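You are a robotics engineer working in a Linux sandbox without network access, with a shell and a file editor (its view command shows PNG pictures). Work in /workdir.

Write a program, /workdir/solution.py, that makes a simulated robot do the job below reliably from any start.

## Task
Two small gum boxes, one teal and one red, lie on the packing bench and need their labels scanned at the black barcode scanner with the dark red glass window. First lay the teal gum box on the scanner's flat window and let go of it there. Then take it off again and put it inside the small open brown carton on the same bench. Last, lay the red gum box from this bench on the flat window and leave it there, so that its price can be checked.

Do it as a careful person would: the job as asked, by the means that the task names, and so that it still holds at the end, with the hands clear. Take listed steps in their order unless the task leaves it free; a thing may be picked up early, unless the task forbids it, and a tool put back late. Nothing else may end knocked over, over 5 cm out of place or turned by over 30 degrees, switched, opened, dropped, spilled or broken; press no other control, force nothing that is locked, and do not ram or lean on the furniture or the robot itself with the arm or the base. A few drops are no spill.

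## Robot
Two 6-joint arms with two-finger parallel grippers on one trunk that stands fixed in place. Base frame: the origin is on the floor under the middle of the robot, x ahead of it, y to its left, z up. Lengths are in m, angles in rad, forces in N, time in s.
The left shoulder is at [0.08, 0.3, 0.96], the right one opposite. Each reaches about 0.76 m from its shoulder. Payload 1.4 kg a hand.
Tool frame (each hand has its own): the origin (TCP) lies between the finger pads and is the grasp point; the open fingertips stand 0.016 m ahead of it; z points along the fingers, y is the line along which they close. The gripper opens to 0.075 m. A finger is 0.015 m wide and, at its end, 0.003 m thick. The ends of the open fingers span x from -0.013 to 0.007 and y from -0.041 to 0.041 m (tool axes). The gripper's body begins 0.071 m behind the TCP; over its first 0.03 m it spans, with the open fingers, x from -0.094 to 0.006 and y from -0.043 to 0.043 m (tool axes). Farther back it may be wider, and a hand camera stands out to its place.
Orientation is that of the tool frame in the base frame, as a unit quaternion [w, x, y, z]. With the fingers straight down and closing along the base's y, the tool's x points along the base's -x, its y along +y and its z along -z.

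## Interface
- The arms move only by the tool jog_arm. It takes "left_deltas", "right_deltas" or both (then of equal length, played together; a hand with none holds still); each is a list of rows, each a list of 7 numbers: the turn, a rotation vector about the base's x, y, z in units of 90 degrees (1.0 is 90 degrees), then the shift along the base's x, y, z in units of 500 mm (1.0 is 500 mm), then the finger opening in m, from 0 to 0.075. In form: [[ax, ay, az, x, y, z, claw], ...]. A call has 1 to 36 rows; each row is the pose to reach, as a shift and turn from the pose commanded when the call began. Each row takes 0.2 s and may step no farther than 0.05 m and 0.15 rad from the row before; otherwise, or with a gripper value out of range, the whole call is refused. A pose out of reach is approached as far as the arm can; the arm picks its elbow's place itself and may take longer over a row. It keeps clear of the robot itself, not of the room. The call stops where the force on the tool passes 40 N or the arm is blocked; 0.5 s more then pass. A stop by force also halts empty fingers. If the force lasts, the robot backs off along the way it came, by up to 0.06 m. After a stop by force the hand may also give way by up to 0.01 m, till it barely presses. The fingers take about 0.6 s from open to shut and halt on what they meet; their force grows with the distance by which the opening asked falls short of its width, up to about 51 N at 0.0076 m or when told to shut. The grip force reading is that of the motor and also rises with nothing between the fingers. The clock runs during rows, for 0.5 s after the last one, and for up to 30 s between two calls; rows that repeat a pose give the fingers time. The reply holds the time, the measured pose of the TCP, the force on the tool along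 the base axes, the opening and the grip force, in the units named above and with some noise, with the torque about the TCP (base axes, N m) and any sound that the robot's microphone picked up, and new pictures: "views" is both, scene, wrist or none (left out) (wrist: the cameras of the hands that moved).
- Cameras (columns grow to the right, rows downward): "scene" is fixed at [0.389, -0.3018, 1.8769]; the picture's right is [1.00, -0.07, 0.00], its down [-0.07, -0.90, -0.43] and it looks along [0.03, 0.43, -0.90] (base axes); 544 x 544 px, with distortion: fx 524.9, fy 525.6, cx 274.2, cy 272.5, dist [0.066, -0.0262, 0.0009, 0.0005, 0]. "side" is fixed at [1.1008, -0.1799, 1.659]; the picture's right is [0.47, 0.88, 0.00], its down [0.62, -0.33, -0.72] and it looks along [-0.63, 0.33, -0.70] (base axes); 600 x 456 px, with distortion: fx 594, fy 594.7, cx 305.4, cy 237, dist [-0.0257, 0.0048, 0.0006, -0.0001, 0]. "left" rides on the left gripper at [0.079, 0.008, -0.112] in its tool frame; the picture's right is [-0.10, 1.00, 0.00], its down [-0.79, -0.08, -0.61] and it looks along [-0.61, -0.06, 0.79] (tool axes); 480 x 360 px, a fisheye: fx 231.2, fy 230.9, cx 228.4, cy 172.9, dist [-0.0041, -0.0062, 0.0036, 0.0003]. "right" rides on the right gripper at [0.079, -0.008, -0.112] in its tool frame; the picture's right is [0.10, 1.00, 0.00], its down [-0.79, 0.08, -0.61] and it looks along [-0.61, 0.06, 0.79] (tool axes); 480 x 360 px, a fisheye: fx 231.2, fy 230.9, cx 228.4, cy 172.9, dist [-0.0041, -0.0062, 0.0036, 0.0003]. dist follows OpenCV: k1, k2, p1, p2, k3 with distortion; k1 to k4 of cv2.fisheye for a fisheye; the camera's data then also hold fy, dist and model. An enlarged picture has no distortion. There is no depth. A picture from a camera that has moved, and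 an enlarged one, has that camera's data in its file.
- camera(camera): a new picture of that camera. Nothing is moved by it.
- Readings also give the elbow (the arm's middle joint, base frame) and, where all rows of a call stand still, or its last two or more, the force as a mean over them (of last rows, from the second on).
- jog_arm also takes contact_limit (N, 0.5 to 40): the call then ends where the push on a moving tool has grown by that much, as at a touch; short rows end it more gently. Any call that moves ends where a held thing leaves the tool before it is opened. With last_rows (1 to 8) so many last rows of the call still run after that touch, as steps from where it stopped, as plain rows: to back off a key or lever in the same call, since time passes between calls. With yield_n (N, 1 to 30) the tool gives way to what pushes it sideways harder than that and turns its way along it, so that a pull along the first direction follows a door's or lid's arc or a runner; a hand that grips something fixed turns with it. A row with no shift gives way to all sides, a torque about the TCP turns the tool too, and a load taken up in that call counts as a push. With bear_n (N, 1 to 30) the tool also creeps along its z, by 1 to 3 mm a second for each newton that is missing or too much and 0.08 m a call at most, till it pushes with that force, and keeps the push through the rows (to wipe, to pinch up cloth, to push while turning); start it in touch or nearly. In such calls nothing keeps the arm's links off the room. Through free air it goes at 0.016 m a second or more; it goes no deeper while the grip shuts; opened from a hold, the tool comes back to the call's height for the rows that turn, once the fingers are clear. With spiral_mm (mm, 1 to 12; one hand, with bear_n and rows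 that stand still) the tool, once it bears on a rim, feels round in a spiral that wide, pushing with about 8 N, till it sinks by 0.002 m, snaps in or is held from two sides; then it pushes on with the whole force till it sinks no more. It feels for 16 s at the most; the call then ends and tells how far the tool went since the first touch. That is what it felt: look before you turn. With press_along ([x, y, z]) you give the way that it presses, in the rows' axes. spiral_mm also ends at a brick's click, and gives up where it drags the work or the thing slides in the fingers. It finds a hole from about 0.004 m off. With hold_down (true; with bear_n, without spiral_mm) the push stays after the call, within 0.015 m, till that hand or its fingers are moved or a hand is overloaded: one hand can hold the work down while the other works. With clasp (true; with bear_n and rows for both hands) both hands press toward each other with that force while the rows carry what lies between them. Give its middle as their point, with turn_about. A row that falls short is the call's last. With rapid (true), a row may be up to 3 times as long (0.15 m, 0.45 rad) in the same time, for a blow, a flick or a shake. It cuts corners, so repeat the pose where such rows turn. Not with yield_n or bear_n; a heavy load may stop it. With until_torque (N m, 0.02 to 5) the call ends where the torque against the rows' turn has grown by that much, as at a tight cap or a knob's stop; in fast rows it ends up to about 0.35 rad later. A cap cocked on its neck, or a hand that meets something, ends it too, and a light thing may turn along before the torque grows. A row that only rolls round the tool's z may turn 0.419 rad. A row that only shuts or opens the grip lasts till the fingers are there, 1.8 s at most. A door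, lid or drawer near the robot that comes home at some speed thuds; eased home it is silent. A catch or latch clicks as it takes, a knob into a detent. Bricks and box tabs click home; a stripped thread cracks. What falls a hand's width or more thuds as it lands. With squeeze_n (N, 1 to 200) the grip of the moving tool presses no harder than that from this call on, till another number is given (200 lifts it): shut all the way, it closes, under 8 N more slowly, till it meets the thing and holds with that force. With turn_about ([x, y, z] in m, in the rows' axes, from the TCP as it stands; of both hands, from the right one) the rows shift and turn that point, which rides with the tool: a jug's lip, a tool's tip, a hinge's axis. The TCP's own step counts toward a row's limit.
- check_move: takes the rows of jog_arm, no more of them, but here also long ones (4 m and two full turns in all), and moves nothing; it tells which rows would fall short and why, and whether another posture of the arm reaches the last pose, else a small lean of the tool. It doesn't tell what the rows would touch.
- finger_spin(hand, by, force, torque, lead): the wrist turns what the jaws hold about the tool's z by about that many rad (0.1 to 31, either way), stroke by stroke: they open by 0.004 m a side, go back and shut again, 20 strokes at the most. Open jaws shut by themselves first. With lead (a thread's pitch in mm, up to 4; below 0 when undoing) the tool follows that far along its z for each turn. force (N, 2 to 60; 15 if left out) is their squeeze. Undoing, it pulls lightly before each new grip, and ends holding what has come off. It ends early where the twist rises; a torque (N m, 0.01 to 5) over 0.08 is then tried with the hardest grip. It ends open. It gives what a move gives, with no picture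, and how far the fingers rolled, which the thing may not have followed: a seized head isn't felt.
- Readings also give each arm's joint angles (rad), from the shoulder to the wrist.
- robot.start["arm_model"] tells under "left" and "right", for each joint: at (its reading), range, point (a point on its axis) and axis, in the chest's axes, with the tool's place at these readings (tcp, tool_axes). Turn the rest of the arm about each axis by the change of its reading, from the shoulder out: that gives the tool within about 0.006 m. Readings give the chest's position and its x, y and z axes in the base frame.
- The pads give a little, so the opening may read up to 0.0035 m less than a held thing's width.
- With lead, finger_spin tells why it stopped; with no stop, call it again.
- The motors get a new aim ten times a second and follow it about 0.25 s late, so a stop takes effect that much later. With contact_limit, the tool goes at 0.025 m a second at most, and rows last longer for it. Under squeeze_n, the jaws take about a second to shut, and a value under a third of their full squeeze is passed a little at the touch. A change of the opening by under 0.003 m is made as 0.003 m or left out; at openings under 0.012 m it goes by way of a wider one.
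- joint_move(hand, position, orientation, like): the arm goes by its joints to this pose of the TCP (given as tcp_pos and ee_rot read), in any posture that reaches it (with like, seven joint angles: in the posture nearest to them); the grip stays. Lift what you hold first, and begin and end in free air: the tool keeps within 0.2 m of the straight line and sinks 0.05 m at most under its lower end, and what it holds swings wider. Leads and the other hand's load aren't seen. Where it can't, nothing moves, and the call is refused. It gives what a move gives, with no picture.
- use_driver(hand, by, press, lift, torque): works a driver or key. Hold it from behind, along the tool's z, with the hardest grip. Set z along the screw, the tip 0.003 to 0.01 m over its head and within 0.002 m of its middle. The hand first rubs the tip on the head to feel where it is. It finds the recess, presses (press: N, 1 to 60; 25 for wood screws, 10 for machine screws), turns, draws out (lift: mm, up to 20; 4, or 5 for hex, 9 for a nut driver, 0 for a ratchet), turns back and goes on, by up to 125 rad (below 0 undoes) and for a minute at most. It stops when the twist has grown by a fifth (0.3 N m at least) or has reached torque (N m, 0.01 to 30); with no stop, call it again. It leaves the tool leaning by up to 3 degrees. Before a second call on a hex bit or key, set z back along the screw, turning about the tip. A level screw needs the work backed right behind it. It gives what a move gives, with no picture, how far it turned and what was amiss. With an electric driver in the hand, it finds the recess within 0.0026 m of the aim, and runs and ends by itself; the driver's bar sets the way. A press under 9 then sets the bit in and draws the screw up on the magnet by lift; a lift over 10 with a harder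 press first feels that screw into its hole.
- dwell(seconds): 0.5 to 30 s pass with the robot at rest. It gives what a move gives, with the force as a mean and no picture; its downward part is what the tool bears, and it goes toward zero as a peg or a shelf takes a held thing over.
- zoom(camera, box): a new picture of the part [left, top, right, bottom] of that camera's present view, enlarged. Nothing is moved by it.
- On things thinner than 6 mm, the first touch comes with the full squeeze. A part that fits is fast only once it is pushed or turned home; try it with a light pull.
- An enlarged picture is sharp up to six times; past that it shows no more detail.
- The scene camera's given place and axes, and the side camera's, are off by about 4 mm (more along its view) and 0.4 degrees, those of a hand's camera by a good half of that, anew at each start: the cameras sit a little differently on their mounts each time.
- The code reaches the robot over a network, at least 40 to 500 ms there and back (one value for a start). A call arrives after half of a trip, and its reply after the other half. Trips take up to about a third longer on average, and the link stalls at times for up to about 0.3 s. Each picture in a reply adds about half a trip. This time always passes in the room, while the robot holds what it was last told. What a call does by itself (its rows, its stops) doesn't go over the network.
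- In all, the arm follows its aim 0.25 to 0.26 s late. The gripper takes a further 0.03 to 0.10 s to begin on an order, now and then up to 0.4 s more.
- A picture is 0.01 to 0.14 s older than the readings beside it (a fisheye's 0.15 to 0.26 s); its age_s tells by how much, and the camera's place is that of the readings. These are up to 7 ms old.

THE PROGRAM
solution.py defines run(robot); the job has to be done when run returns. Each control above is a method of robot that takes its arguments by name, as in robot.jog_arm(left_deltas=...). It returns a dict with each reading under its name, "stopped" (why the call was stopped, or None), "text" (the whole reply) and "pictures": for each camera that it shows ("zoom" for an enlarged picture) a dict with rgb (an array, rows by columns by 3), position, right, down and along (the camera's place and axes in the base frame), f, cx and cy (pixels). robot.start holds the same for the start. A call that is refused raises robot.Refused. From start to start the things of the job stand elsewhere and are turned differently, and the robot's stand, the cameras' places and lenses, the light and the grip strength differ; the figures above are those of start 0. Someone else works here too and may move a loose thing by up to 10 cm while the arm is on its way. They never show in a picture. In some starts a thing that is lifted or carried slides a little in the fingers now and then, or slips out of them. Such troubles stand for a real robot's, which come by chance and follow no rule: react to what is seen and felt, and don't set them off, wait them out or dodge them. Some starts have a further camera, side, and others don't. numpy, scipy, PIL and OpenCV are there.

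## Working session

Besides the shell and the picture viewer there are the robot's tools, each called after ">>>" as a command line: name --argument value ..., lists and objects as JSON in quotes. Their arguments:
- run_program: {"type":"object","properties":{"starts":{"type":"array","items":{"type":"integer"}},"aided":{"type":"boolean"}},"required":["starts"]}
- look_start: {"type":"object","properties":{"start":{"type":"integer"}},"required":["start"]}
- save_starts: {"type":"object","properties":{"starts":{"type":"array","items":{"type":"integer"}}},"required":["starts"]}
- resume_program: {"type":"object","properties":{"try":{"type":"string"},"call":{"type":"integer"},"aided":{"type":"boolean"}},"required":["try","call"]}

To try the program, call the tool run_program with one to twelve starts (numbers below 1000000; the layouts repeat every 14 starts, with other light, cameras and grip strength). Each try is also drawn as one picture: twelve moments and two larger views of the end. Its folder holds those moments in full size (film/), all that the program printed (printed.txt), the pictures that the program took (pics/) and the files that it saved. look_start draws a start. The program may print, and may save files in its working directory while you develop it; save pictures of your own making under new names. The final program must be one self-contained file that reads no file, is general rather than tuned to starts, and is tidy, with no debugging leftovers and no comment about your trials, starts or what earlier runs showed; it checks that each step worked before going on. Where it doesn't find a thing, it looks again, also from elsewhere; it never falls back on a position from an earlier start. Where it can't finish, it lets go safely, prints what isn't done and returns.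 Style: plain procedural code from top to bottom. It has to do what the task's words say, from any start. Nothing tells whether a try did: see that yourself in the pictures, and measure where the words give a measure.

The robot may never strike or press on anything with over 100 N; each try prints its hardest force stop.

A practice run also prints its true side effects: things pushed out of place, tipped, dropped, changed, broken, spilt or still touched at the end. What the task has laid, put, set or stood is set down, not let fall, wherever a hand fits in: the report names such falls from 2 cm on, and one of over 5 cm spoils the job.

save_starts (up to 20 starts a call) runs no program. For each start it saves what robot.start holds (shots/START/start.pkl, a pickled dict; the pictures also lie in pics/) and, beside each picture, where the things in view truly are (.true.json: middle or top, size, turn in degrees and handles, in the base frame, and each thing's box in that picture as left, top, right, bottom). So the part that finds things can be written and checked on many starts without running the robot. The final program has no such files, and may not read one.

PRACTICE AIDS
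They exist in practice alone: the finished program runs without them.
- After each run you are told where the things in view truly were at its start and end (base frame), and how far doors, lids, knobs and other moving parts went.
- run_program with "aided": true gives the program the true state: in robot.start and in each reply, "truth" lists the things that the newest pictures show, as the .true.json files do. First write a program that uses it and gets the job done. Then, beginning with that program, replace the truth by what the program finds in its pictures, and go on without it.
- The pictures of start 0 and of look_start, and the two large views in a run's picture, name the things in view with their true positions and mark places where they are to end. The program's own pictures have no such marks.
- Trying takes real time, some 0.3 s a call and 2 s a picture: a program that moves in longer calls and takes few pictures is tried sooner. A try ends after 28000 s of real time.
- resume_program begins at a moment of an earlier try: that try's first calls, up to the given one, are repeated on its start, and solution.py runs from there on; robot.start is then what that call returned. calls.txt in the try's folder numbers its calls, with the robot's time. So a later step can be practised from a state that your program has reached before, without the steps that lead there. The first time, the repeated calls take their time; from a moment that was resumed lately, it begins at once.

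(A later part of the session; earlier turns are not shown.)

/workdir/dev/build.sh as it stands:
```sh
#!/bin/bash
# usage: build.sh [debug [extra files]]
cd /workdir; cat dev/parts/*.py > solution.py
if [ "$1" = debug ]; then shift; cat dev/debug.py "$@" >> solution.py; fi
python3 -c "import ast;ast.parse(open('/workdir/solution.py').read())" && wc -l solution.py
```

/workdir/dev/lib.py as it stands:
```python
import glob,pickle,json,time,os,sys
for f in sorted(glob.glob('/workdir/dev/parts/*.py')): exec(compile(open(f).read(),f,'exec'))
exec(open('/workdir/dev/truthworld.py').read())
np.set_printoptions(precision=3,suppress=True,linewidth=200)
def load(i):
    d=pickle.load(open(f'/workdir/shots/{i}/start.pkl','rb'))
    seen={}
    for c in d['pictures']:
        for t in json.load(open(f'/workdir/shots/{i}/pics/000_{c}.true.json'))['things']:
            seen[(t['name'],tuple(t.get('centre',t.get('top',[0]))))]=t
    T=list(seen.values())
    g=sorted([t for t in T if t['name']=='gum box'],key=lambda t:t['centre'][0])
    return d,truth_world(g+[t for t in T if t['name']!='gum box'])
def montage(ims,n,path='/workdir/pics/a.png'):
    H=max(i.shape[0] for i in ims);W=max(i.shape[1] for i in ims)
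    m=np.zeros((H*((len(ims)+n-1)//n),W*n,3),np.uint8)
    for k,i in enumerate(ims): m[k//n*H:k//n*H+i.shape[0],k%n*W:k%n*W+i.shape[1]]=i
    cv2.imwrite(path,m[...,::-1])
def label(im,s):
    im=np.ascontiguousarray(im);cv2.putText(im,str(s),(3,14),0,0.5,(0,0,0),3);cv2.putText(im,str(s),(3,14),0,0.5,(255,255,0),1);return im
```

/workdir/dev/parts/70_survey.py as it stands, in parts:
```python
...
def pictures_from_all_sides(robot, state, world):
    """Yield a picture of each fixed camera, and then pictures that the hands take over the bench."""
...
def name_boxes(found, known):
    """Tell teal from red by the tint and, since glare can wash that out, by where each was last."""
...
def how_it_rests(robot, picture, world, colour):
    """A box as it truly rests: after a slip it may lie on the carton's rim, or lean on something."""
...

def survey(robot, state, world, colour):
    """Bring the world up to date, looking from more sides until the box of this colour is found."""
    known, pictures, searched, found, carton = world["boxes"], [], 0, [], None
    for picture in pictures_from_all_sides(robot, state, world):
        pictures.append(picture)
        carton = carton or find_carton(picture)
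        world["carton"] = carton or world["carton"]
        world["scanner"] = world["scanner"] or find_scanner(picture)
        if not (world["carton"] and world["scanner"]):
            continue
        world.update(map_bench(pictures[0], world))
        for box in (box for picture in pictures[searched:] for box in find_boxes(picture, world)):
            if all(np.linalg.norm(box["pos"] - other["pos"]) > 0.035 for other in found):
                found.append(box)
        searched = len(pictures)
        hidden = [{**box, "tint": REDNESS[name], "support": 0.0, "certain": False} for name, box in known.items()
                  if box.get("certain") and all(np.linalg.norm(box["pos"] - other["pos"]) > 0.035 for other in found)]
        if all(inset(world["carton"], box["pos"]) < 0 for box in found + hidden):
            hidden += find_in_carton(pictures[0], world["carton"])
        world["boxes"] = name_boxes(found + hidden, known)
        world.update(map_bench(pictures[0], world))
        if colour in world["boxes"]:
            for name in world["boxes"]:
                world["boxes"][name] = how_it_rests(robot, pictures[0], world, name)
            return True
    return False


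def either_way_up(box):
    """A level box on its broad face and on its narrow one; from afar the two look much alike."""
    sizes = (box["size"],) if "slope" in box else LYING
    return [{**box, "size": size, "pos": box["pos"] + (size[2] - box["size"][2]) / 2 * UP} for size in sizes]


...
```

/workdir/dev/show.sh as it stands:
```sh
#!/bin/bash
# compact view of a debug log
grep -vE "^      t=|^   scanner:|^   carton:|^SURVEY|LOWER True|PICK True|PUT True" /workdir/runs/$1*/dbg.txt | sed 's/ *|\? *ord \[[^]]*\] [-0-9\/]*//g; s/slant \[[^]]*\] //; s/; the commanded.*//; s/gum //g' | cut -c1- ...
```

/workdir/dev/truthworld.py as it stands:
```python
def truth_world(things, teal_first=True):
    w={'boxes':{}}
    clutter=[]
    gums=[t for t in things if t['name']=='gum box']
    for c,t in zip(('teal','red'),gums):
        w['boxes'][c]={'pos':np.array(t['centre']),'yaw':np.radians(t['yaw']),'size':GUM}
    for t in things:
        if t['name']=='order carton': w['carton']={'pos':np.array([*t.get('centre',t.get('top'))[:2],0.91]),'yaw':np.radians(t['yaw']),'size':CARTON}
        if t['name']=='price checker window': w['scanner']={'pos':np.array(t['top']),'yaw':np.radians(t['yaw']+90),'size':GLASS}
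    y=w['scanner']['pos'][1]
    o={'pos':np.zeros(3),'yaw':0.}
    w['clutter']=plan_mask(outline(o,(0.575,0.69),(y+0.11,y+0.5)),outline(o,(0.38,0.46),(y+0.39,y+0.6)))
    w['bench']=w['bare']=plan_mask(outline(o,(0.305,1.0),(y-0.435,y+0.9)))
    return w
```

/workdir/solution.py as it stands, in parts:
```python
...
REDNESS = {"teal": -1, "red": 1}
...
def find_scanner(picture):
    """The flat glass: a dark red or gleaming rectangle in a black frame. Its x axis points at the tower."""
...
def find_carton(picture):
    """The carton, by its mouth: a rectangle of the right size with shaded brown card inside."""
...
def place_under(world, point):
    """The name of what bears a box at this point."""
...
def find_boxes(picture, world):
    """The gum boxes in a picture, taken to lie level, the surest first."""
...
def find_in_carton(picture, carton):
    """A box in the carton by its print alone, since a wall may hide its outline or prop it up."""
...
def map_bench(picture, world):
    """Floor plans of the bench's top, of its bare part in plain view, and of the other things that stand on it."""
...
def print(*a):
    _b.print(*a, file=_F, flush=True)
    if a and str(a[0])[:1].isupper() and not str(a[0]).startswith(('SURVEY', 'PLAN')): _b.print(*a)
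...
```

```bash
cd /workdir && dev/show.sh 028_start232 | awk '/EXPERIMENT/{f=1} f' | cut -c1-150; grep "carton:" runs/028_start232/dbg.txt; cat > /tmp/t5.py <<'E'
exec(open('/workdir/dev/lib.py').read())
L=pickle.load(open(f'/workdir/runs/028_start232/log.pkl','rb'))
ims=[label(cv2.resize(e['pic']['rgb'],(360,int(360*e['pic']['rgb'].shape[0]/e['pic']['rgb'].shape[1]))),f"{i} {e['cam']}") for i,e in list(enumerate(L))[4:]]
montage(ims[:15],5)
E
python3 /tmp/t5.py
```

```text
EXPERIMENT dropped at 0.086
Truth [0.4, 0.037, 0.902] 159.0 90
   teal: [376  16 880] 48 h0.04 s0.93 t-0.66 
   red: [433 268 875] 104 h0.03 s0.85 t0.26 
   truth [400  37 902] 159/90 | [435 264 875] 105/0
PLAN teal right bench->carton cost 7.0 s 0.012 pick 48/16 prsl [0. 0. 0. 0.] put [479 -50 883] 70/16
   LOOK #8 [394  29 887] 49 h0.04 s0.40 t0.22 shift [18 13 12] 1  truth [400  37 902] 159/90 | [435 264 875] 105/0
The teal box is not where it was seen.
   PICK False
   teal: [376  16 880] 48 h0.04 s0.93 t-0.66 
   red: [433 268 875] 104 h0.03 s0.85 t0.27 
   truth [400  37 902] 159/90 | [435 264 875] 105/0
PLAN teal right bench->carton cost 7.1 s 0.0 pick 48/16 prsl [0. 0. 0. 0.] put [479 -60 883] 69/16
   LOOK #12 [400  34 879] 40 h0.04 s0.43 t0.22 shift [24 18  4] -8  truth [400  37 902] 159/90 | [435 264 875] 105/0
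The teal box is not where it was seen.
   PICK False
   teal: [376  16 880] 48 h0.04 s0.93 t-0.66 
   red: [433 268 875] 104 h0.03 s0.85 t0.26 
   truth [400  37 902] 159/90 | [435 264 875] 105/0
PLAN teal left bench->carton cost 8.8 s 0.024 pick -132/24 prsl [-0. -0.  8.  0.] put [484 -51 883] -20/24
   LOOK #16 [374  23 876] 43 h0.04 s0.66 t-0.45 shift [-7 13  2] -5  truth [400  37 902] 159/90 | [435 264 875] 105/0
   LOOK #17 [370  21 870] 40 h0.04 s0.68 t-0.45 shift [-4 -2 -1] -3  truth [400  37 902] 159/90 | [435 264 875] 105/0
The fingers don't get round the teal box.
   PICK False
   teal: [417  21 878] 143 h0.03 s0.78 t-0.56 
   red: [433 268 875] 104 h0.03 s0.85 t0.27 
   truth [392  40 902] 161/90 | [435 264 875] 105/0
The teal box lies in the carton.
   carton: [479 -50 960] 69 h0.1 s0.84 t0.00 
   carton: [479 -50 960] 70 h0.1 s0.85 t0.00 
   carton: [483 -51 960] 69 h0.1 s0.86 t0.00 
   carton: [484 -51 960] -110 h0.1 s0.86 t0.00 
   carton: [465 -41 960] 71 h0.1 s0.84 t0.00 
```

View /workdir/pics/a.png

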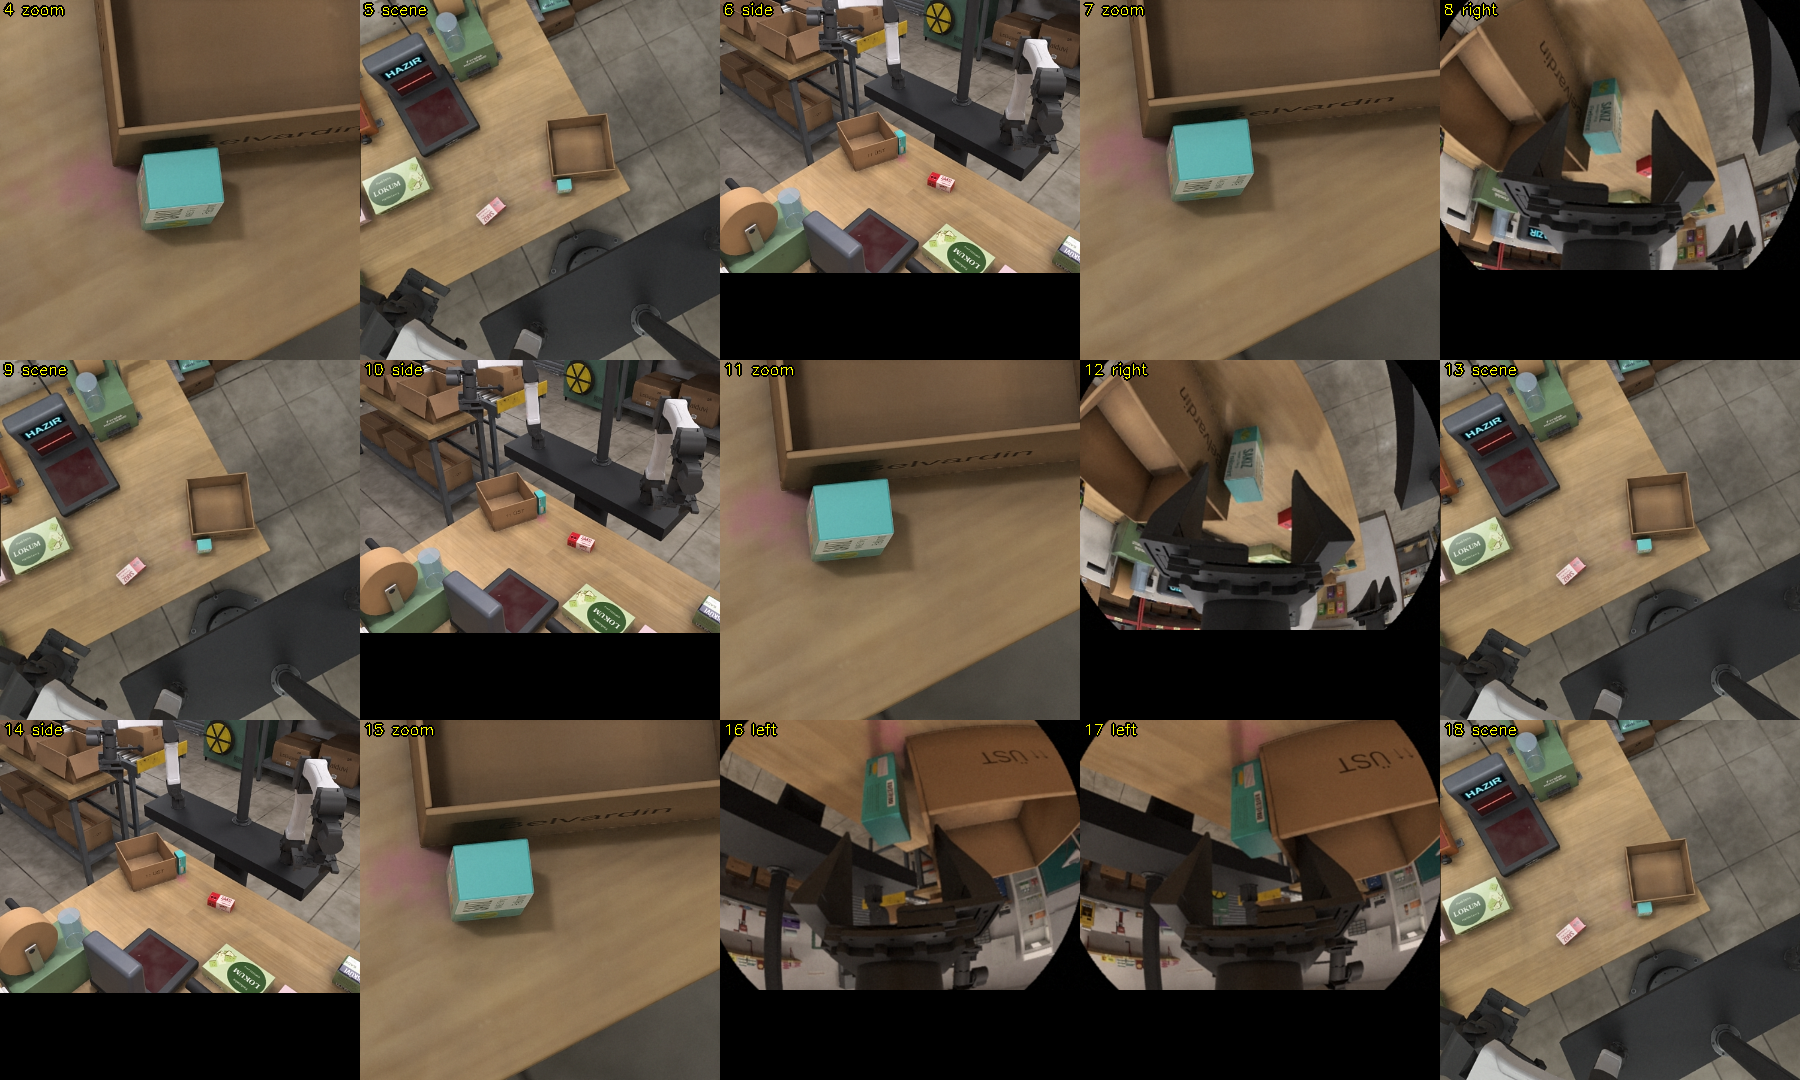

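```bash
cd /workdir && python3 - <<'E'
s=open('dev/parts/70_survey.py').read()
a=s.index('def survey(');b=s.index('def either_way_up(')
s=s[:a]+'''def apart(box, others):
    return all(np.linalg.norm(box["pos"] - other["pos"]) > 0.035 for other in others)


def survey(robot, state, world, colour):
    """Bring the world up to date, looking from more sides until the box of this colour is found."""
    known, pictures, searched, found, carton = world["boxes"], [], 0, [], None
    for picture in pictures_from_all_sides(robot, state, world):
        pictures.append(picture)
        carton = carton or find_carton(picture)
        world["carton"] = carton or world["carton"]
        world["scanner"] = world["scanner"] or find_scanner(picture)
        if not (world["carton"] and world["scanner"]):
            continue
        world.update(map_bench(pictures[0], world))
        content = find_in_carton(pictures[0], world["carton"])
        for box in (box for picture in pictures[searched:] for box in find_boxes(picture, world)):
            if apart(box, found) and (content or place_under(world, box["pos"]) != "carton"):
                found.append(box)
        searched = len(pictures)
        hidden = [{**box, "tint": REDNESS[name], "support": 0.0, "certain": False} for name, box in known.items()
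                  if box.get("certain") and apart(box, found)]
        if all(place_under(world, box["pos"]) != "carton" for box in found + hidden):
            hidden += content
        world["boxes"] = name_boxes(found + hidden, known)
        world.update(map_bench(pictures[0], world))
        if colour in world["boxes"]:
            for name in world["boxes"]:
                world["boxes"][name] = how_it_rests(robot, pictures[0], world, name)
            return True
    return False


'''+s[b:]
open('dev/parts/70_survey.py','w').write(s)
E
dev/build.sh; awk 'length>120' solution.py; dev/build.sh debug
```

```text
1208 solution.py
1249 solution.py
```

>>> run_program --starts '[240,241,242,243,244,245,246,247,248,249,250,251]' --aided true

```text
start 240: the program ran to its end; ended at 268 s after 126 calls; force stops 0; side effects: none; picture: runs/029_start240/film.png
truly, at the start (base frame, m): gum box middle [0.384, 0.138, 0.875], turned -124.0 degrees; price checker window top [0.772, 0.185, 0.9], turned -86.0 degrees; order carton top [0.566, -0.133, 0.863], turned -167.0 degrees; gum box middle [0.525, 0.196, 0.875], turned 100.0 degrees; order carton middle [0.566, -0.133, 0.91], turned -167.0 degrees; turkish delight box middle [0.63, 0.38, 0.88], turned -90.0 degrees; biscuit pack middle [0.42, 0.65, 0.891], turned -90.0 degrees; turkish delight box middle [0.63, 0.58, 0.88], turned -90.0 degrees; date coder power switch middle [0.803, 0.41, 0.886], turned to 0.0 degrees (shut 0.0, open 90.0)
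truly, at the end (base frame, m): gum box middle [0.559, -0.133, 0.879], turned -169.0 degrees; price checker window top [0.772, 0.185, 0.9], turned -86.0 degrees; order carton top [0.566, -0.133, 0.863], turned -167.0 degrees; gum box middle [0.77, 0.194, 0.915], turned 175.0 degrees; biscuit pack middle [0.42, 0.65, 0.891], turned -90.0 degrees; turkish delight box middle [0.63, 0.38, 0.88], turned -90.0 degrees; turkish delight box middle [0.63, 0.58, 0.88], turned -90.0 degrees; hazelnut spread tub middle [0.42, 0.85, 0.88], turned -90.0 degrees
truly, parts that move: date coder power switch turns from 0 (shut) to 90 (open) degrees: 0 at the start, 0 to 0 on the way, 0 at the end; tape feeder tape roll turns from 0 (shut) to 360 (open) degrees: 0 at the start, 0 to 0 on the way, 0 at the end; date coder lever turns from 42 (shut) to -3 (open) degrees: 42 at the start, 42 to 42 on the way, 42 at the end; tape feeder lever turns from 0 (shut) to 70 (open) degrees: -0 at the start, -0 to -0 on the way, -0 at the end
The teal box lies on the scanner.
The teal box lies in the carton.
The red box lies on the scanner.

start 241: the program ran to its end; ended at 233 s after 124 calls; force stops 0; side effects: none; picture: runs/029_start241/film.png
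truly, at the start (base frame, m): gum box middle [0.338, 0.059, 0.875], turned 65.0 degrees; price checker window top [0.772, 0.285, 0.9], turned -86.0 degrees; order carton top [0.55, -0.067, 0.863], turned -157.0 degrees; gum box middle [0.487, 0.186, 0.875], turned -62.0 degrees; order carton middle [0.55, -0.067, 0.91], turned -157.0 degrees; turkish delight box middle [0.63, 0.48, 0.88], turned -90.0 degrees; turkish delight box middle [0.63, 0.68, 0.88], turned -90.0 degrees
truly, at the end (base frame, m): gum box middle [0.544, -0.07, 0.879], turned -160.0 degrees; price checker window top [0.772, 0.285, 0.9], turned -86.0 degrees; order carton top [0.55, -0.067, 0.863], turned -157.0 degrees; gum box middle [0.768, 0.287, 0.915], turned 0.0 degrees; biscuit pack middle [0.42, 0.75, 0.891], turned -90.0 degrees; turkish delight box middle [0.63, 0.48, 0.88], turned -90.0 degrees
truly, parts that move: date coder power switch turns from 0 (shut) to 90 (open) degrees: 0 at the start, 0 to 0 on the way, 0 at the end; tape feeder tape roll turns from 0 (shut) to 360 (open) degrees: 0 at the start, 0 to 0 on the way, 0 at the end; tape feeder lever turns from 0 (shut) to 70 (open) degrees: -0 at the start, -0 to -0 on the way, -0 at the end; date coder lever turns from 42 (shut) to -3 (open) degrees: 42 at the start, 42 to 42 on the way, 42 at the end
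The teal box lies on the scanner.
The teal box lies in the carton.
The red box lies on the scanner.

start 242: the program ran to its end; ended at 281 s after 132 calls; force stops 0; side effects: none; picture: runs/029_start242/film.png
truly, at the start (base frame, m): gum box middle [0.402, -0.066, 0.875], turned 46.0 degrees; price checker window top [0.772, 0.085, 0.9], turned -86.0 degrees; order carton top [0.444, -0.267, 0.863], turned -84.0 degrees; gum box middle [0.532, -0.068, 0.875], turned 77.0 degrees; biscuit pack middle [0.42, 0.55, 0.891], turned -90.0 degrees; order carton middle [0.444, -0.267, 0.91], turned -84.0 degrees; turkish delight box middle [0.63, 0.28, 0.88], turned -90.0 degrees; turkish delight box middle [0.63, 0.48, 0.88], turned -90.0 degrees
truly, at the end (base frame, m): gum box middle [0.439, -0.269, 0.879], turned 4.0 degrees; price checker window top [0.772, 0.085, 0.9], turned -86.0 degrees; order carton top [0.444, -0.266, 0.863], turned -84.0 degrees; gum box middle [0.762, 0.105, 0.915], turned 169.0 degrees; biscuit pack middle [0.42, 0.55, 0.891], turned -90.0 degrees; order carton middle [0.444, -0.266, 0.91], turned -84.0 degrees; turkish delight box middle [0.63, 0.48, 0.88], turned -90.0 degrees; turkish delight box middle [0.63, 0.28, 0.88], turned -90.0 degrees
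truly, parts that move: date coder power switch turns from 0 (shut) to 90 (open) degrees: 0 at the start, 0 to 0 on the way, 0 at the end; date coder lever turns from 42 (shut) to -3 (open) degrees: 42 at the start, 42 to 42 on the way, 42 at the end; tape feeder tape roll turns from 0 (shut) to 360 (open) degrees: 0 at the start, 0 to 0 on the way, 0 at the end; tape feeder lever turns from 0 (shut) to 70 (open) degrees: -0 at the start, -0 to -0 on the way, -0 at the end
The teal box is not where it was seen.
The teal box lies on the scanner.
The teal box lies in the carton.
The red box lies on the scanner.

start 243: the program ran to its end; ended at 387 s after 166 calls; force stops 0; side effects: none; picture: runs/029_start243/film.png
truly, at the start (base frame, m): gum box middle [0.351, 0.134, 0.875], turned 72.0 degrees; price checker window top [0.772, 0.185, 0.9], turned -86.0 degrees; order carton top [0.42, -0.169, 0.863], turned -72.0 degrees; gum box middle [0.537, 0.053, 0.875], turned -37.0 degrees; turkish delight box middle [0.63, 0.38, 0.88], turned -90.0 degrees; order carton middle [0.42, -0.169, 0.91], turned -72.0 degrees; biscuit pack middle [0.42, 0.65, 0.891], turned -90.0 degrees; turkish delight box middle [0.63, 0.58, 0.88], turned -90.0 degrees; date coder power switch middle [0.803, 0.41, 0.886], turned to 0.0 degrees (shut 0.0, open 90.0)
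truly, at the end (base frame, m): gum box middle [0.417, -0.173, 0.879], turned -161.0 degrees; price checker window top [0.772, 0.185, 0.9], turned -86.0 degrees; order carton top [0.42, -0.169, 0.863], turned -72.0 degrees; gum box middle [0.77, 0.188, 0.915], turned -3.0 degrees; order carton middle [0.42, -0.169, 0.91], turned -72.0 degrees; turkish delight box middle [0.63, 0.38, 0.88], turned -90.0 degrees; turkish delight box middle [0.63, 0.58, 0.88], turned -90.0 degrees
truly, parts that move: date coder power switch turns from 0 (shut) to 90 (open) degrees: 0 at the start, 0 to 0 on the way, 0 at the end; tape feeder tape roll turns from 0 (shut) to 360 (open) degrees: 0 at the start, 0 to 0 on the way, 0 at the end; date coder lever turns from 42 (shut) to -3 (open) degrees: 42 at the start, 42 to 42 on the way, 42 at the end; tape feeder lever turns from 0 (shut) to 70 (open) degrees: -0 at the start, -0 to -0 on the way, -0 at the end
The left hand stopped: stopped in row 7 (left hand): the held thing left the tool; the commanded pose is now the measured one
The teal box lies on the scanner.
The teal box lies in the carton.
The left hand stopped: stopped in row 7 (left hand): the held thing left the tool; the commanded pose is now the measured one
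The left hand stopped: stopped in row 5 (left hand): the held thing left the tool; the commanded pose is now the measured one
The red box lies on the scanner.

start 244: the program ran to its end; ended at 283 s after 130 calls; force stops 0; side effects: none; picture: runs/029_start244/film.png
truly, at the start (base frame, m): gum box middle [0.35, 0.166, 0.875], turned -74.0 degrees; price checker window top [0.772, 0.285, 0.9], turned -86.0 degrees; order carton top [0.519, -0.037, 0.863], turned -129.0 degrees; gum box middle [0.486, 0.288, 0.875], turned 70.0 degrees; order carton middle [0.519, -0.037, 0.91], turned -129.0 degrees; turkish delight box middle [0.63, 0.48, 0.88], turned -90.0 degrees; turkish delight box middle [0.63, 0.68, 0.88], turned -90.0 degrees
truly, at the end (base frame, m): gum box middle [0.512, -0.048, 0.879], turned 53.0 degrees; price checker window top [0.772, 0.285, 0.9], turned -86.0 degrees; order carton top [0.519, -0.037, 0.863], turned -129.0 degrees; gum box middle [0.768, 0.284, 0.915], turned 0.0 degrees; biscuit pack middle [0.42, 0.75, 0.891], turned -90.0 degrees; turkish delight box middle [0.63, 0.48, 0.88], turned -90.0 degrees
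truly, parts that move: date coder power switch turns from 0 (shut) to 90 (open) degrees: 0 at the start, 0 to 0 on the way, 0 at the end; tape feeder tape roll turns from 0 (shut) to 360 (open) degrees: 0 at the start, 0 to 0 on the way, 0 at the end; tape feeder lever turns from 0 (shut) to 70 (open) degrees: -0 at the start, -0 to -0 on the way, -0 at the end; date coder lever turns from 42 (shut) to -3 (open) degrees: 42 at the start, 42 to 42 on the way, 42 at the end
The teal box lies on the scanner.
The teal box is not where it was seen.
The teal box lies in the carton.
The red box lies on the scanner.

start 245: the program ran to its end; ended at 268 s after 141 calls; force stops 0; side effects: none; picture: runs/029_start245/film.png
truly, at the start (base frame, m): gum box middle [0.432, 0.138, 0.875], turned -3.0 degrees; price checker window top [0.772, 0.185, 0.9], turned -86.0 degrees; order carton top [0.551, -0.139, 0.863], turned -102.0 degrees; gum box middle [0.586, 0.141, 0.875], turned -35.0 degrees; order carton middle [0.551, -0.139, 0.91], turned -102.0 degrees; turkish delight box middle [0.63, 0.38, 0.88], turned -90.0 degrees; biscuit pack middle [0.42, 0.65, 0.891], turned -90.0 degrees; turkish delight box middle [0.63, 0.58, 0.88], turned -90.0 degrees; date coder power switch middle [0.803, 0.41, 0.886], turned to 0.0 degrees (shut 0.0, open 90.0)
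truly, at the end (base frame, m): gum box middle [0.543, -0.141, 0.879], turned -9.0 degrees; price checker window top [0.772, 0.185, 0.9], turned -86.0 degrees; order carton top [0.551, -0.139, 0.863], turned -102.0 degrees; gum box middle [0.77, 0.183, 0.915], turned -8.0 degrees; biscuit pack middle [0.42, 0.65, 0.891], turned -90.0 degrees; turkish delight box middle [0.63, 0.38, 0.88], turned -90.0 degrees; turkish delight box middle [0.63, 0.58, 0.88], turned -90.0 degrees; hazelnut spread tub middle [0.42, 0.85, 0.88], turned -90.0 degrees
truly, parts that move: date coder power switch turns from 0 (shut) to 90 (open) degrees: 0 at the start, 0 to 0 on the way, 0 at the end; tape feeder tape roll turns from 0 (shut) to 360 (open) degrees: 0 at the start, 0 to 0 on the way, 0 at the end; date coder lever turns from 42 (shut) to -3 (open) degrees: 42 at the start, 42 to 42 on the way, 42 at the end; tape feeder lever turns from 0 (shut) to 70 (open) degrees: -0 at the start, -0 to -0 on the way, -0 at the end
The teal box lies on the scanner.
The teal box lies in the carton.
The left hand stopped: stopped in row 7 (left hand): the held thing left the tool; the commanded pose is now the measured one
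The red box lies on the scanner.

start 246: the program ran to its end; ended at 236 s after 127 calls; force stops 0; side effects: none; picture: runs/029_start246/film.png
truly, at the start (base frame, m): gum box middle [0.382, 0.116, 0.875], turned -18.0 degrees; price checker window top [0.772, 0.285, 0.9], turned -86.0 degrees; order carton top [0.481, -0.055, 0.863], turned -111.0 degrees; gum box middle [0.435, 0.264, 0.875], turned 105.0 degrees; order carton middle [0.481, -0.055, 0.91], turned -111.0 degrees; turkish delight box middle [0.63, 0.48, 0.88], turned -90.0 degrees
truly, at the end (base frame, m): gum box middle [0.47, -0.056, 0.879], turned -22.0 degrees; price checker window top [0.772, 0.285, 0.9], turned -86.0 degrees; order carton top [0.481, -0.055, 0.863], turned -111.0 degrees; gum box middle [0.765, 0.284, 0.915], turned 179.0 degrees; biscuit pack middle [0.42, 0.75, 0.891], turned -90.0 degrees; turkish delight box middle [0.63, 0.48, 0.88], turned -90.0 degrees
truly, parts that move: date coder power switch turns from 0 (shut) to 90 (open) degrees: 0 at the start, 0 to 0 on the way, 0 at the end; tape feeder tape roll turns from 0 (shut) to 360 (open) degrees: 0 at the start, 0 to 0 on the way, 0 at the end; tape feeder lever turns from 0 (shut) to 70 (open) degrees: -0 at the start, -0 to -0 on the way, -0 at the end; date coder lever turns from 42 (shut) to -3 (open) degrees: 42 at the start, 42 to 42 on the way, 42 at the end
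The teal box lies on the scanner.
The teal box lies in the carton.
The red box lies on the scanner.

start 247: the program ran to its end; ended at 247 s after 123 calls; force stops 0; side effects: none; picture: runs/029_start247/film.png
truly, at the start (base frame, m): gum box middle [0.359, 0.058, 0.875], turned -23.0 degrees; price checker window top [0.772, 0.185, 0.9], turned -86.0 degrees; order carton top [0.388, -0.157, 0.863], turned -2.0 degrees; gum box middle [0.516, 0.032, 0.875], turned 169.0 degrees; order carton middle [0.388, -0.157, 0.91], turned -2.0 degrees; turkish delight box middle [0.63, 0.38, 0.88], turned -90.0 degrees; biscuit pack middle [0.42, 0.65, 0.891], turned -90.0 degrees; turkish delight box middle [0.63, 0.58, 0.88], turned -90.0 degrees; date coder power switch middle [0.803, 0.41, 0.886], turned to 0.0 degrees (shut 0.0, open 90.0)
truly, at the end (base frame, m): gum box middle [0.381, -0.157, 0.879], turned -3.0 degrees; price checker window top [0.772, 0.185, 0.9], turned -86.0 degrees; order carton top [0.388, -0.157, 0.863], turned -2.0 degrees; gum box middle [0.768, 0.185, 0.915], turned 176.0 degrees; biscuit pack middle [0.42, 0.65, 0.891], turned -90.0 degrees; order carton middle [0.388, -0.157, 0.91], turned -2.0 degrees; turkish delight box middle [0.63, 0.38, 0.88], turned -90.0 degrees; turkish delight box middle [0.63, 0.58, 0.88], turned -90.0 degrees; hazelnut spread tub middle [0.42, 0.85, 0.88], turned -90.0 degrees
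truly, parts that move: date coder power switch turns from 0 (shut) to 90 (open) degrees: 0 at the start, 0 to 0 on the way, 0 at the end; tape feeder tape roll turns from 0 (shut) to 360 (open) degrees: 0 at the start, 0 to 0 on the way, 0 at the end; date coder lever turns from 42 (shut) to -3 (open) degrees: 42 at the start, 42 to 42 on the way, 42 at the end; tape feeder lever turns from 0 (shut) to 70 (open) degrees: -0 at the start, -0 to -0 on the way, -0 at the end
The teal box lies on the scanner.
The teal box lies in the carton.
The red box lies on the scanner.

start 248: the program ran to its end; ended at 241 s after 128 calls; force stops 0; side effects: none; picture: runs/029_start248/film.png
truly, at the start (base frame, m): gum box middle [0.365, 0.102, 0.875], turned 112.0 degrees; price checker window top [0.772, 0.185, 0.9], turned -86.0 degrees; order carton top [0.514, -0.131, 0.863], turned -16.0 degrees; gum box middle [0.548, 0.124, 0.875], turned 6.0 degrees; order carton middle [0.514, -0.131, 0.91], turned -16.0 degrees; turkish delight box middle [0.63, 0.38, 0.88], turned -90.0 degrees; biscuit pack middle [0.42, 0.65, 0.891], turned -90.0 degrees; turkish delight box middle [0.63, 0.58, 0.88], turned -90.0 degrees; date coder power switch middle [0.803, 0.41, 0.886], turned to 0.0 degrees (shut 0.0, open 90.0)
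truly, at the end (base frame, m): gum box middle [0.514, -0.141, 0.879], turned 78.0 degrees; price checker window top [0.772, 0.185, 0.9], turned -86.0 degrees; order carton top [0.516, -0.132, 0.863], turned -16.0 degrees; gum box middle [0.77, 0.19, 0.915], turned -7.0 degrees; biscuit pack middle [0.42, 0.65, 0.891], turned -90.0 degrees; turkish delight box middle [0.63, 0.38, 0.88], turned -90.0 degrees; turkish delight box middle [0.63, 0.58, 0.88], turned -90.0 degrees; order carton middle [0.516, -0.132, 0.91], turned -16.0 degrees
truly, parts that move: date coder power switch turns from 0 (shut) to 90 (open) degrees: 0 at the start, 0 to 0 on the way, 0 at the end; tape feeder tape roll turns from 0 (shut) to 360 (open) degrees: 0 at the start, 0 to 0 on the way, 0 at the end; tape feeder lever turns from 0 (shut) to 70 (open) degrees: -0 at the start, -0 to -0 on the way, -0 at the end; date coder lever turns from 42 (shut) to -3 (open) degrees: 42 at the start, 42 to 42 on the way, 42 at the end
The teal box lies on the scanner.
The teal box is not where it was seen.
The teal box lies in the carton.
The red box lies on the scanner.

start 249: the program ran to its end; ended at 247 s after 126 calls; force stops 0; side effects: none; picture: runs/029_start249/film.png
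truly, at the start (base frame, m): gum box middle [0.378, 0.067, 0.875], turned 123.0 degrees; price checker window top [0.772, 0.185, 0.9], turned -86.0 degrees; order carton top [0.454, -0.165, 0.863], turned 160.0 degrees; gum box middle [0.534, 0.073, 0.875], turned -114.0 degrees; turkish delight box middle [0.63, 0.38, 0.88], turned -90.0 degrees; order carton middle [0.454, -0.165, 0.91], turned 160.0 degrees; biscuit pack middle [0.42, 0.65, 0.891], turned -90.0 degrees; turkish delight box middle [0.63, 0.58, 0.88], turned -90.0 degrees; date coder power switch middle [0.803, 0.41, 0.886], turned to 0.0 degrees (shut 0.0, open 90.0)
truly, at the end (base frame, m): gum box middle [0.453, -0.174, 0.879], turned -111.0 degrees; price checker window top [0.772, 0.185, 0.9], turned -86.0 degrees; order carton top [0.454, -0.165, 0.863], turned 160.0 degrees; gum box middle [0.772, 0.188, 0.915], turned -6.0 degrees; biscuit pack middle [0.42, 0.65, 0.891], turned -90.0 degrees; order carton middle [0.454, -0.165, 0.91], turned 160.0 degrees; turkish delight box middle [0.63, 0.38, 0.88], turned -90.0 degrees; turkish delight box middle [0.63, 0.58, 0.88], turned -90.0 degrees; hazelnut spread tub middle [0.42, 0.85, 0.88], turned -90.0 degrees
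truly, parts that move: date coder power switch turns from 0 (shut) to 90 (open) degrees: 0 at the start, 0 to 0 on the way, 0 at the end; tape feeder tape roll turns from 0 (shut) to 360 (open) degrees: 0 at the start, 0 to 0 on the way, 0 at the end; date coder lever turns from 42 (shut) to -3 (open) degrees: 42 at the start, 42 to 42 on the way, 42 at the end; tape feeder lever turns from 0 (shut) to 70 (open) degrees: -0 at the start, -0 to -0 on the way, -0 at the end
The teal box lies on the scanner.
The teal box lies in the carton.
The red box lies on the scanner.

start 250: the program ran to its end; ended at 263 s after 150 calls; force stops 0; side effects: none; picture: runs/029_start250/film.png
truly, at the start (base frame, m): gum box middle [0.34, 0.111, 0.875], turned 153.0 degrees; price checker window top [0.772, 0.235, 0.9], turned -86.0 degrees; order carton top [0.52, -0.093, 0.863], turned -90.0 degrees; gum box middle [0.473, 0.183, 0.875], turned -165.0 degrees; order carton middle [0.52, -0.093, 0.91], turned -90.0 degrees; turkish delight box middle [0.63, 0.43, 0.88], turned -90.0 degrees; biscuit pack middle [0.42, 0.7, 0.891], turned -90.0 degrees; turkish delight box middle [0.63, 0.63, 0.88], turned -90.0 degrees; date coder power switch middle [0.803, 0.46, 0.886], turned to 0.0 degrees (shut 0.0, open 90.0)
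truly, at the end (base frame, m): gum box middle [0.528, -0.08, 0.879], turned 179.0 degrees; price checker window top [0.772, 0.235, 0.9], turned -86.0 degrees; order carton top [0.524, -0.093, 0.863], turned -90.0 degrees; gum box middle [0.769, 0.238, 0.915], turned -180.0 degrees; biscuit pack middle [0.42, 0.7, 0.891], turned -90.0 degrees; turkish delight box middle [0.63, 0.43, 0.88], turned -90.0 degrees; turkish delight box middle [0.63, 0.63, 0.88], turned -90.0 degrees
truly, parts that move: date coder power switch turns from 0 (shut) to 90 (open) degrees: 0 at the start, 0 to 0 on the way, 0 at the end; tape feeder tape roll turns from 0 (shut) to 360 (open) degrees: 0 at the start, 0 to 0 on the way, 0 at the end; tape feeder lever turns from 0 (shut) to 70 (open) degrees: -0 at the start, -0 to -0 on the way, -0 at the end; date coder lever turns from 42 (shut) to -3 (open) degrees: 42 at the start, 42 to 42 on the way, 42 at the end
The teal box lies on the scanner.
The teal box lies in the carton.
The red box lies on the scanner.

start 251: the program ran to its end; ended at 363 s after 182 calls; force stops 0; side effects: none; picture: runs/029_start251/film.png
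truly, at the start (base frame, m): gum box middle [0.352, 0.071, 0.875], turned 173.0 degrees; price checker window top [0.772, 0.185, 0.9], turned -86.0 degrees; order carton top [0.449, -0.143, 0.863], turned -162.0 degrees; gum box middle [0.45, 0.157, 0.875], turned -136.0 degrees; order carton middle [0.449, -0.143, 0.91], turned -162.0 degrees; turkish delight box middle [0.63, 0.38, 0.88], turned -90.0 degrees; biscuit pack middle [0.42, 0.65, 0.891], turned -90.0 degrees; turkish delight box middle [0.63, 0.58, 0.88], turned -90.0 degrees; date coder power switch middle [0.803, 0.41, 0.886], turned to 0.0 degrees (shut 0.0, open 90.0)
truly, at the end (base frame, m): gum box middle [0.44, -0.145, 0.879], turned -159.0 degrees; price checker window top [0.772, 0.185, 0.9], turned -86.0 degrees; order carton top [0.449, -0.143, 0.863], turned -162.0 degrees; gum box middle [0.771, 0.187, 0.915], turned 174.0 degrees; biscuit pack middle [0.42, 0.65, 0.891], turned -90.0 degrees; order carton middle [0.449, -0.143, 0.91], turned -162.0 degrees; turkish delight box middle [0.63, 0.38, 0.88], turned -90.0 degrees; turkish delight box middle [0.63, 0.58, 0.88], turned -90.0 degrees
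truly, parts that move: date coder power switch turns from 0 (shut) to 90 (open) degrees: 0 at the start, 0 to 0 on the way, 0 at the end; tape feeder tape roll turns from 0 (shut) to 360 (open) degrees: 0 at the start, 0 to 0 on the way, 0 at the end; date coder lever turns from 42 (shut) to -3 (open) degrees: 42 at the start, 42 to 42 on the way, 42 at the end; tape feeder lever turns from 0 (shut) to 70 (open) degrees: -0 at the start, -0 to -0 on the way, -0 at the end
The left hand stopped: stopped in row 7 (left hand): the held thing left the tool; the commanded pose is now the measured one
The left hand stopped: stopped in row 7 (left hand): the held thing left the tool; the commanded pose is now the measured one
The teal box lies on the scanner.
The teal box lies in the carton.
The left hand stopped: stopped in row 7 (left hand): the held thing left the tool; the commanded pose is now the measured one
The red box lies on the scanner.
```

```bash
cd /workdir && ls -d runs/029* | wc -l && tail -3 solution.py && dev/build.sh && awk 'length>120' solution.py; cp solution.py dev/cand_029.py; (python3 -m pyflakes solution.py 2>/dev/null || echo "no pyflakes"); grep -nE "truth|dbg|open\(|pickle|EXPERIMENT" solution.py; python3 - <<'E'
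import ast,re
s=open('/workdir/solution.py').read();t=ast.parse(s)
names=[n.name for n in t.body if isinstance(n,ast.FunctionDef)]+[x.id for n in t.body if isinstance(n,ast.Assign) for x in n.targets]
print('unused:',[n for n in names if len(re.findall(r'\b'+n+r'\b',s))<2])
E
cat dev/summ.py | head -30; python3 dev/summ.py 029 | cut -c1-220
```

```text
12
    try: _run(robot)
    finally: _pk.dump(_LOG, open('log.pkl', 'wb'))
_wrap('enlarged', lambda r, *a: _LOG.append({'cam': 'zoom', 'pic': r, 'truth': _T['truth']}))
1208 solution.py
no pyflakes
unused: ['run']
import sys,glob,re
for d in sorted(glob.glob(f'/workdir/runs/{sys.argv[1]}*'),key=lambda d:int(d.split('start')[-1])):
    T=open(d+'/dbg.txt').read().split('\n')
    plans=[re.sub(r'PLAN (\w)\w+ (\w)\w+ (\w)\w+->(\w)\w+ cost ([\d.]+).*',r'\1\2:\3\4(\5)',l) for l in T if l.startswith('PLAN')]
    sup=[float(re.search(r' s([\d.]+) ',l).group(1)) for l in T if 'LOOK' in l]
    F=max(max(abs(float(x)) for x in re.search(r'F \[([^\]]*)\]',l).group(1).split()) for l in T if ' F [' in l)
    print(d.split('/')[-1],' '.join(plans),'| sup',' '.join(f'{s*100:.0f}' for s in sorted(sup)[:5]),'| Fmax',F)
029_start240 tl:bs(3.8) tl:sb(6.4) tr:bc(0.9) rl:bs(4.0) | sup 63 83 90 90 94 | Fmax 12.0
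029_start241 tl:bs(3.4) tl:sb(7.1) tr:bc(1.8) rl:bs(2.9) | sup 65 81 87 88 88 | Fmax 10.0
029_start242 tr:bb(9.6) tl:bs(9.6) tl:sb(9.3) tr:bc(0.3) rl:bs(8.9) | sup 71 85 85 86 87 | Fmax 14.0
029_start243 tl:bs(4.5) tl:bs(4.1) tl:sb(7.9) tr:bc(0.2) rl:bs(3.7) rl:bs(3.7) rl:bs(3.8) | sup 76 89 94 94 94 | Fmax 16.0
029_start244 tl:bs(2.7) tl:sb(6.7) tl:sb(6.7) tr:bc(1.7) rl:bs(3.2) | sup 53 70 81 87 87 | Fmax 12.0
029_start245 tl:bs(3.8) tl:sb(8.0) tr:bc(0.8) rl:bs(3.0) rl:bs(3.0) | sup 64 84 84 87 87 | Fmax 17.0
029_start246 tl:bs(2.5) tl:sb(7.2) tl:bc(1.5) rl:bs(2.3) | sup 55 85 86 86 89 | Fmax 15.0
029_start247 tl:bs(4.5) tl:sb(7.4) tr:bc(0.3) rl:bs(4.0) | sup 71 84 85 85 92 | Fmax 17.0
029_start248 tl:bs(2.9) tl:sb(7.1) tr:bc(0.4) tr:bc(0.4) rl:bs(3.4) | sup 79 83 91 91 91 | Fmax 18.0
029_start249 tl:bs(3.2) tl:sb(7.9) tr:bc(0.4) rl:bs(9.8) | sup 68 77 93 94 95 | Fmax 16.0
029_start250 tl:bb(6.1) tl:bs(2.8) tl:sb(7.1) tr:bc(2.7) rl:bs(3.1) | sup 62 80 94 94 95 | Fmax 13.0
029_start251 tl:bb(6.5) tl:bb(6.8) tl:bs(3.6) tl:bs(3.8) tl:sb(7.9) tr:bc(0.2) rl:bs(4.0) rl:bs(4.0) | sup 74 87 92 92 93 | Fmax 12.0
```

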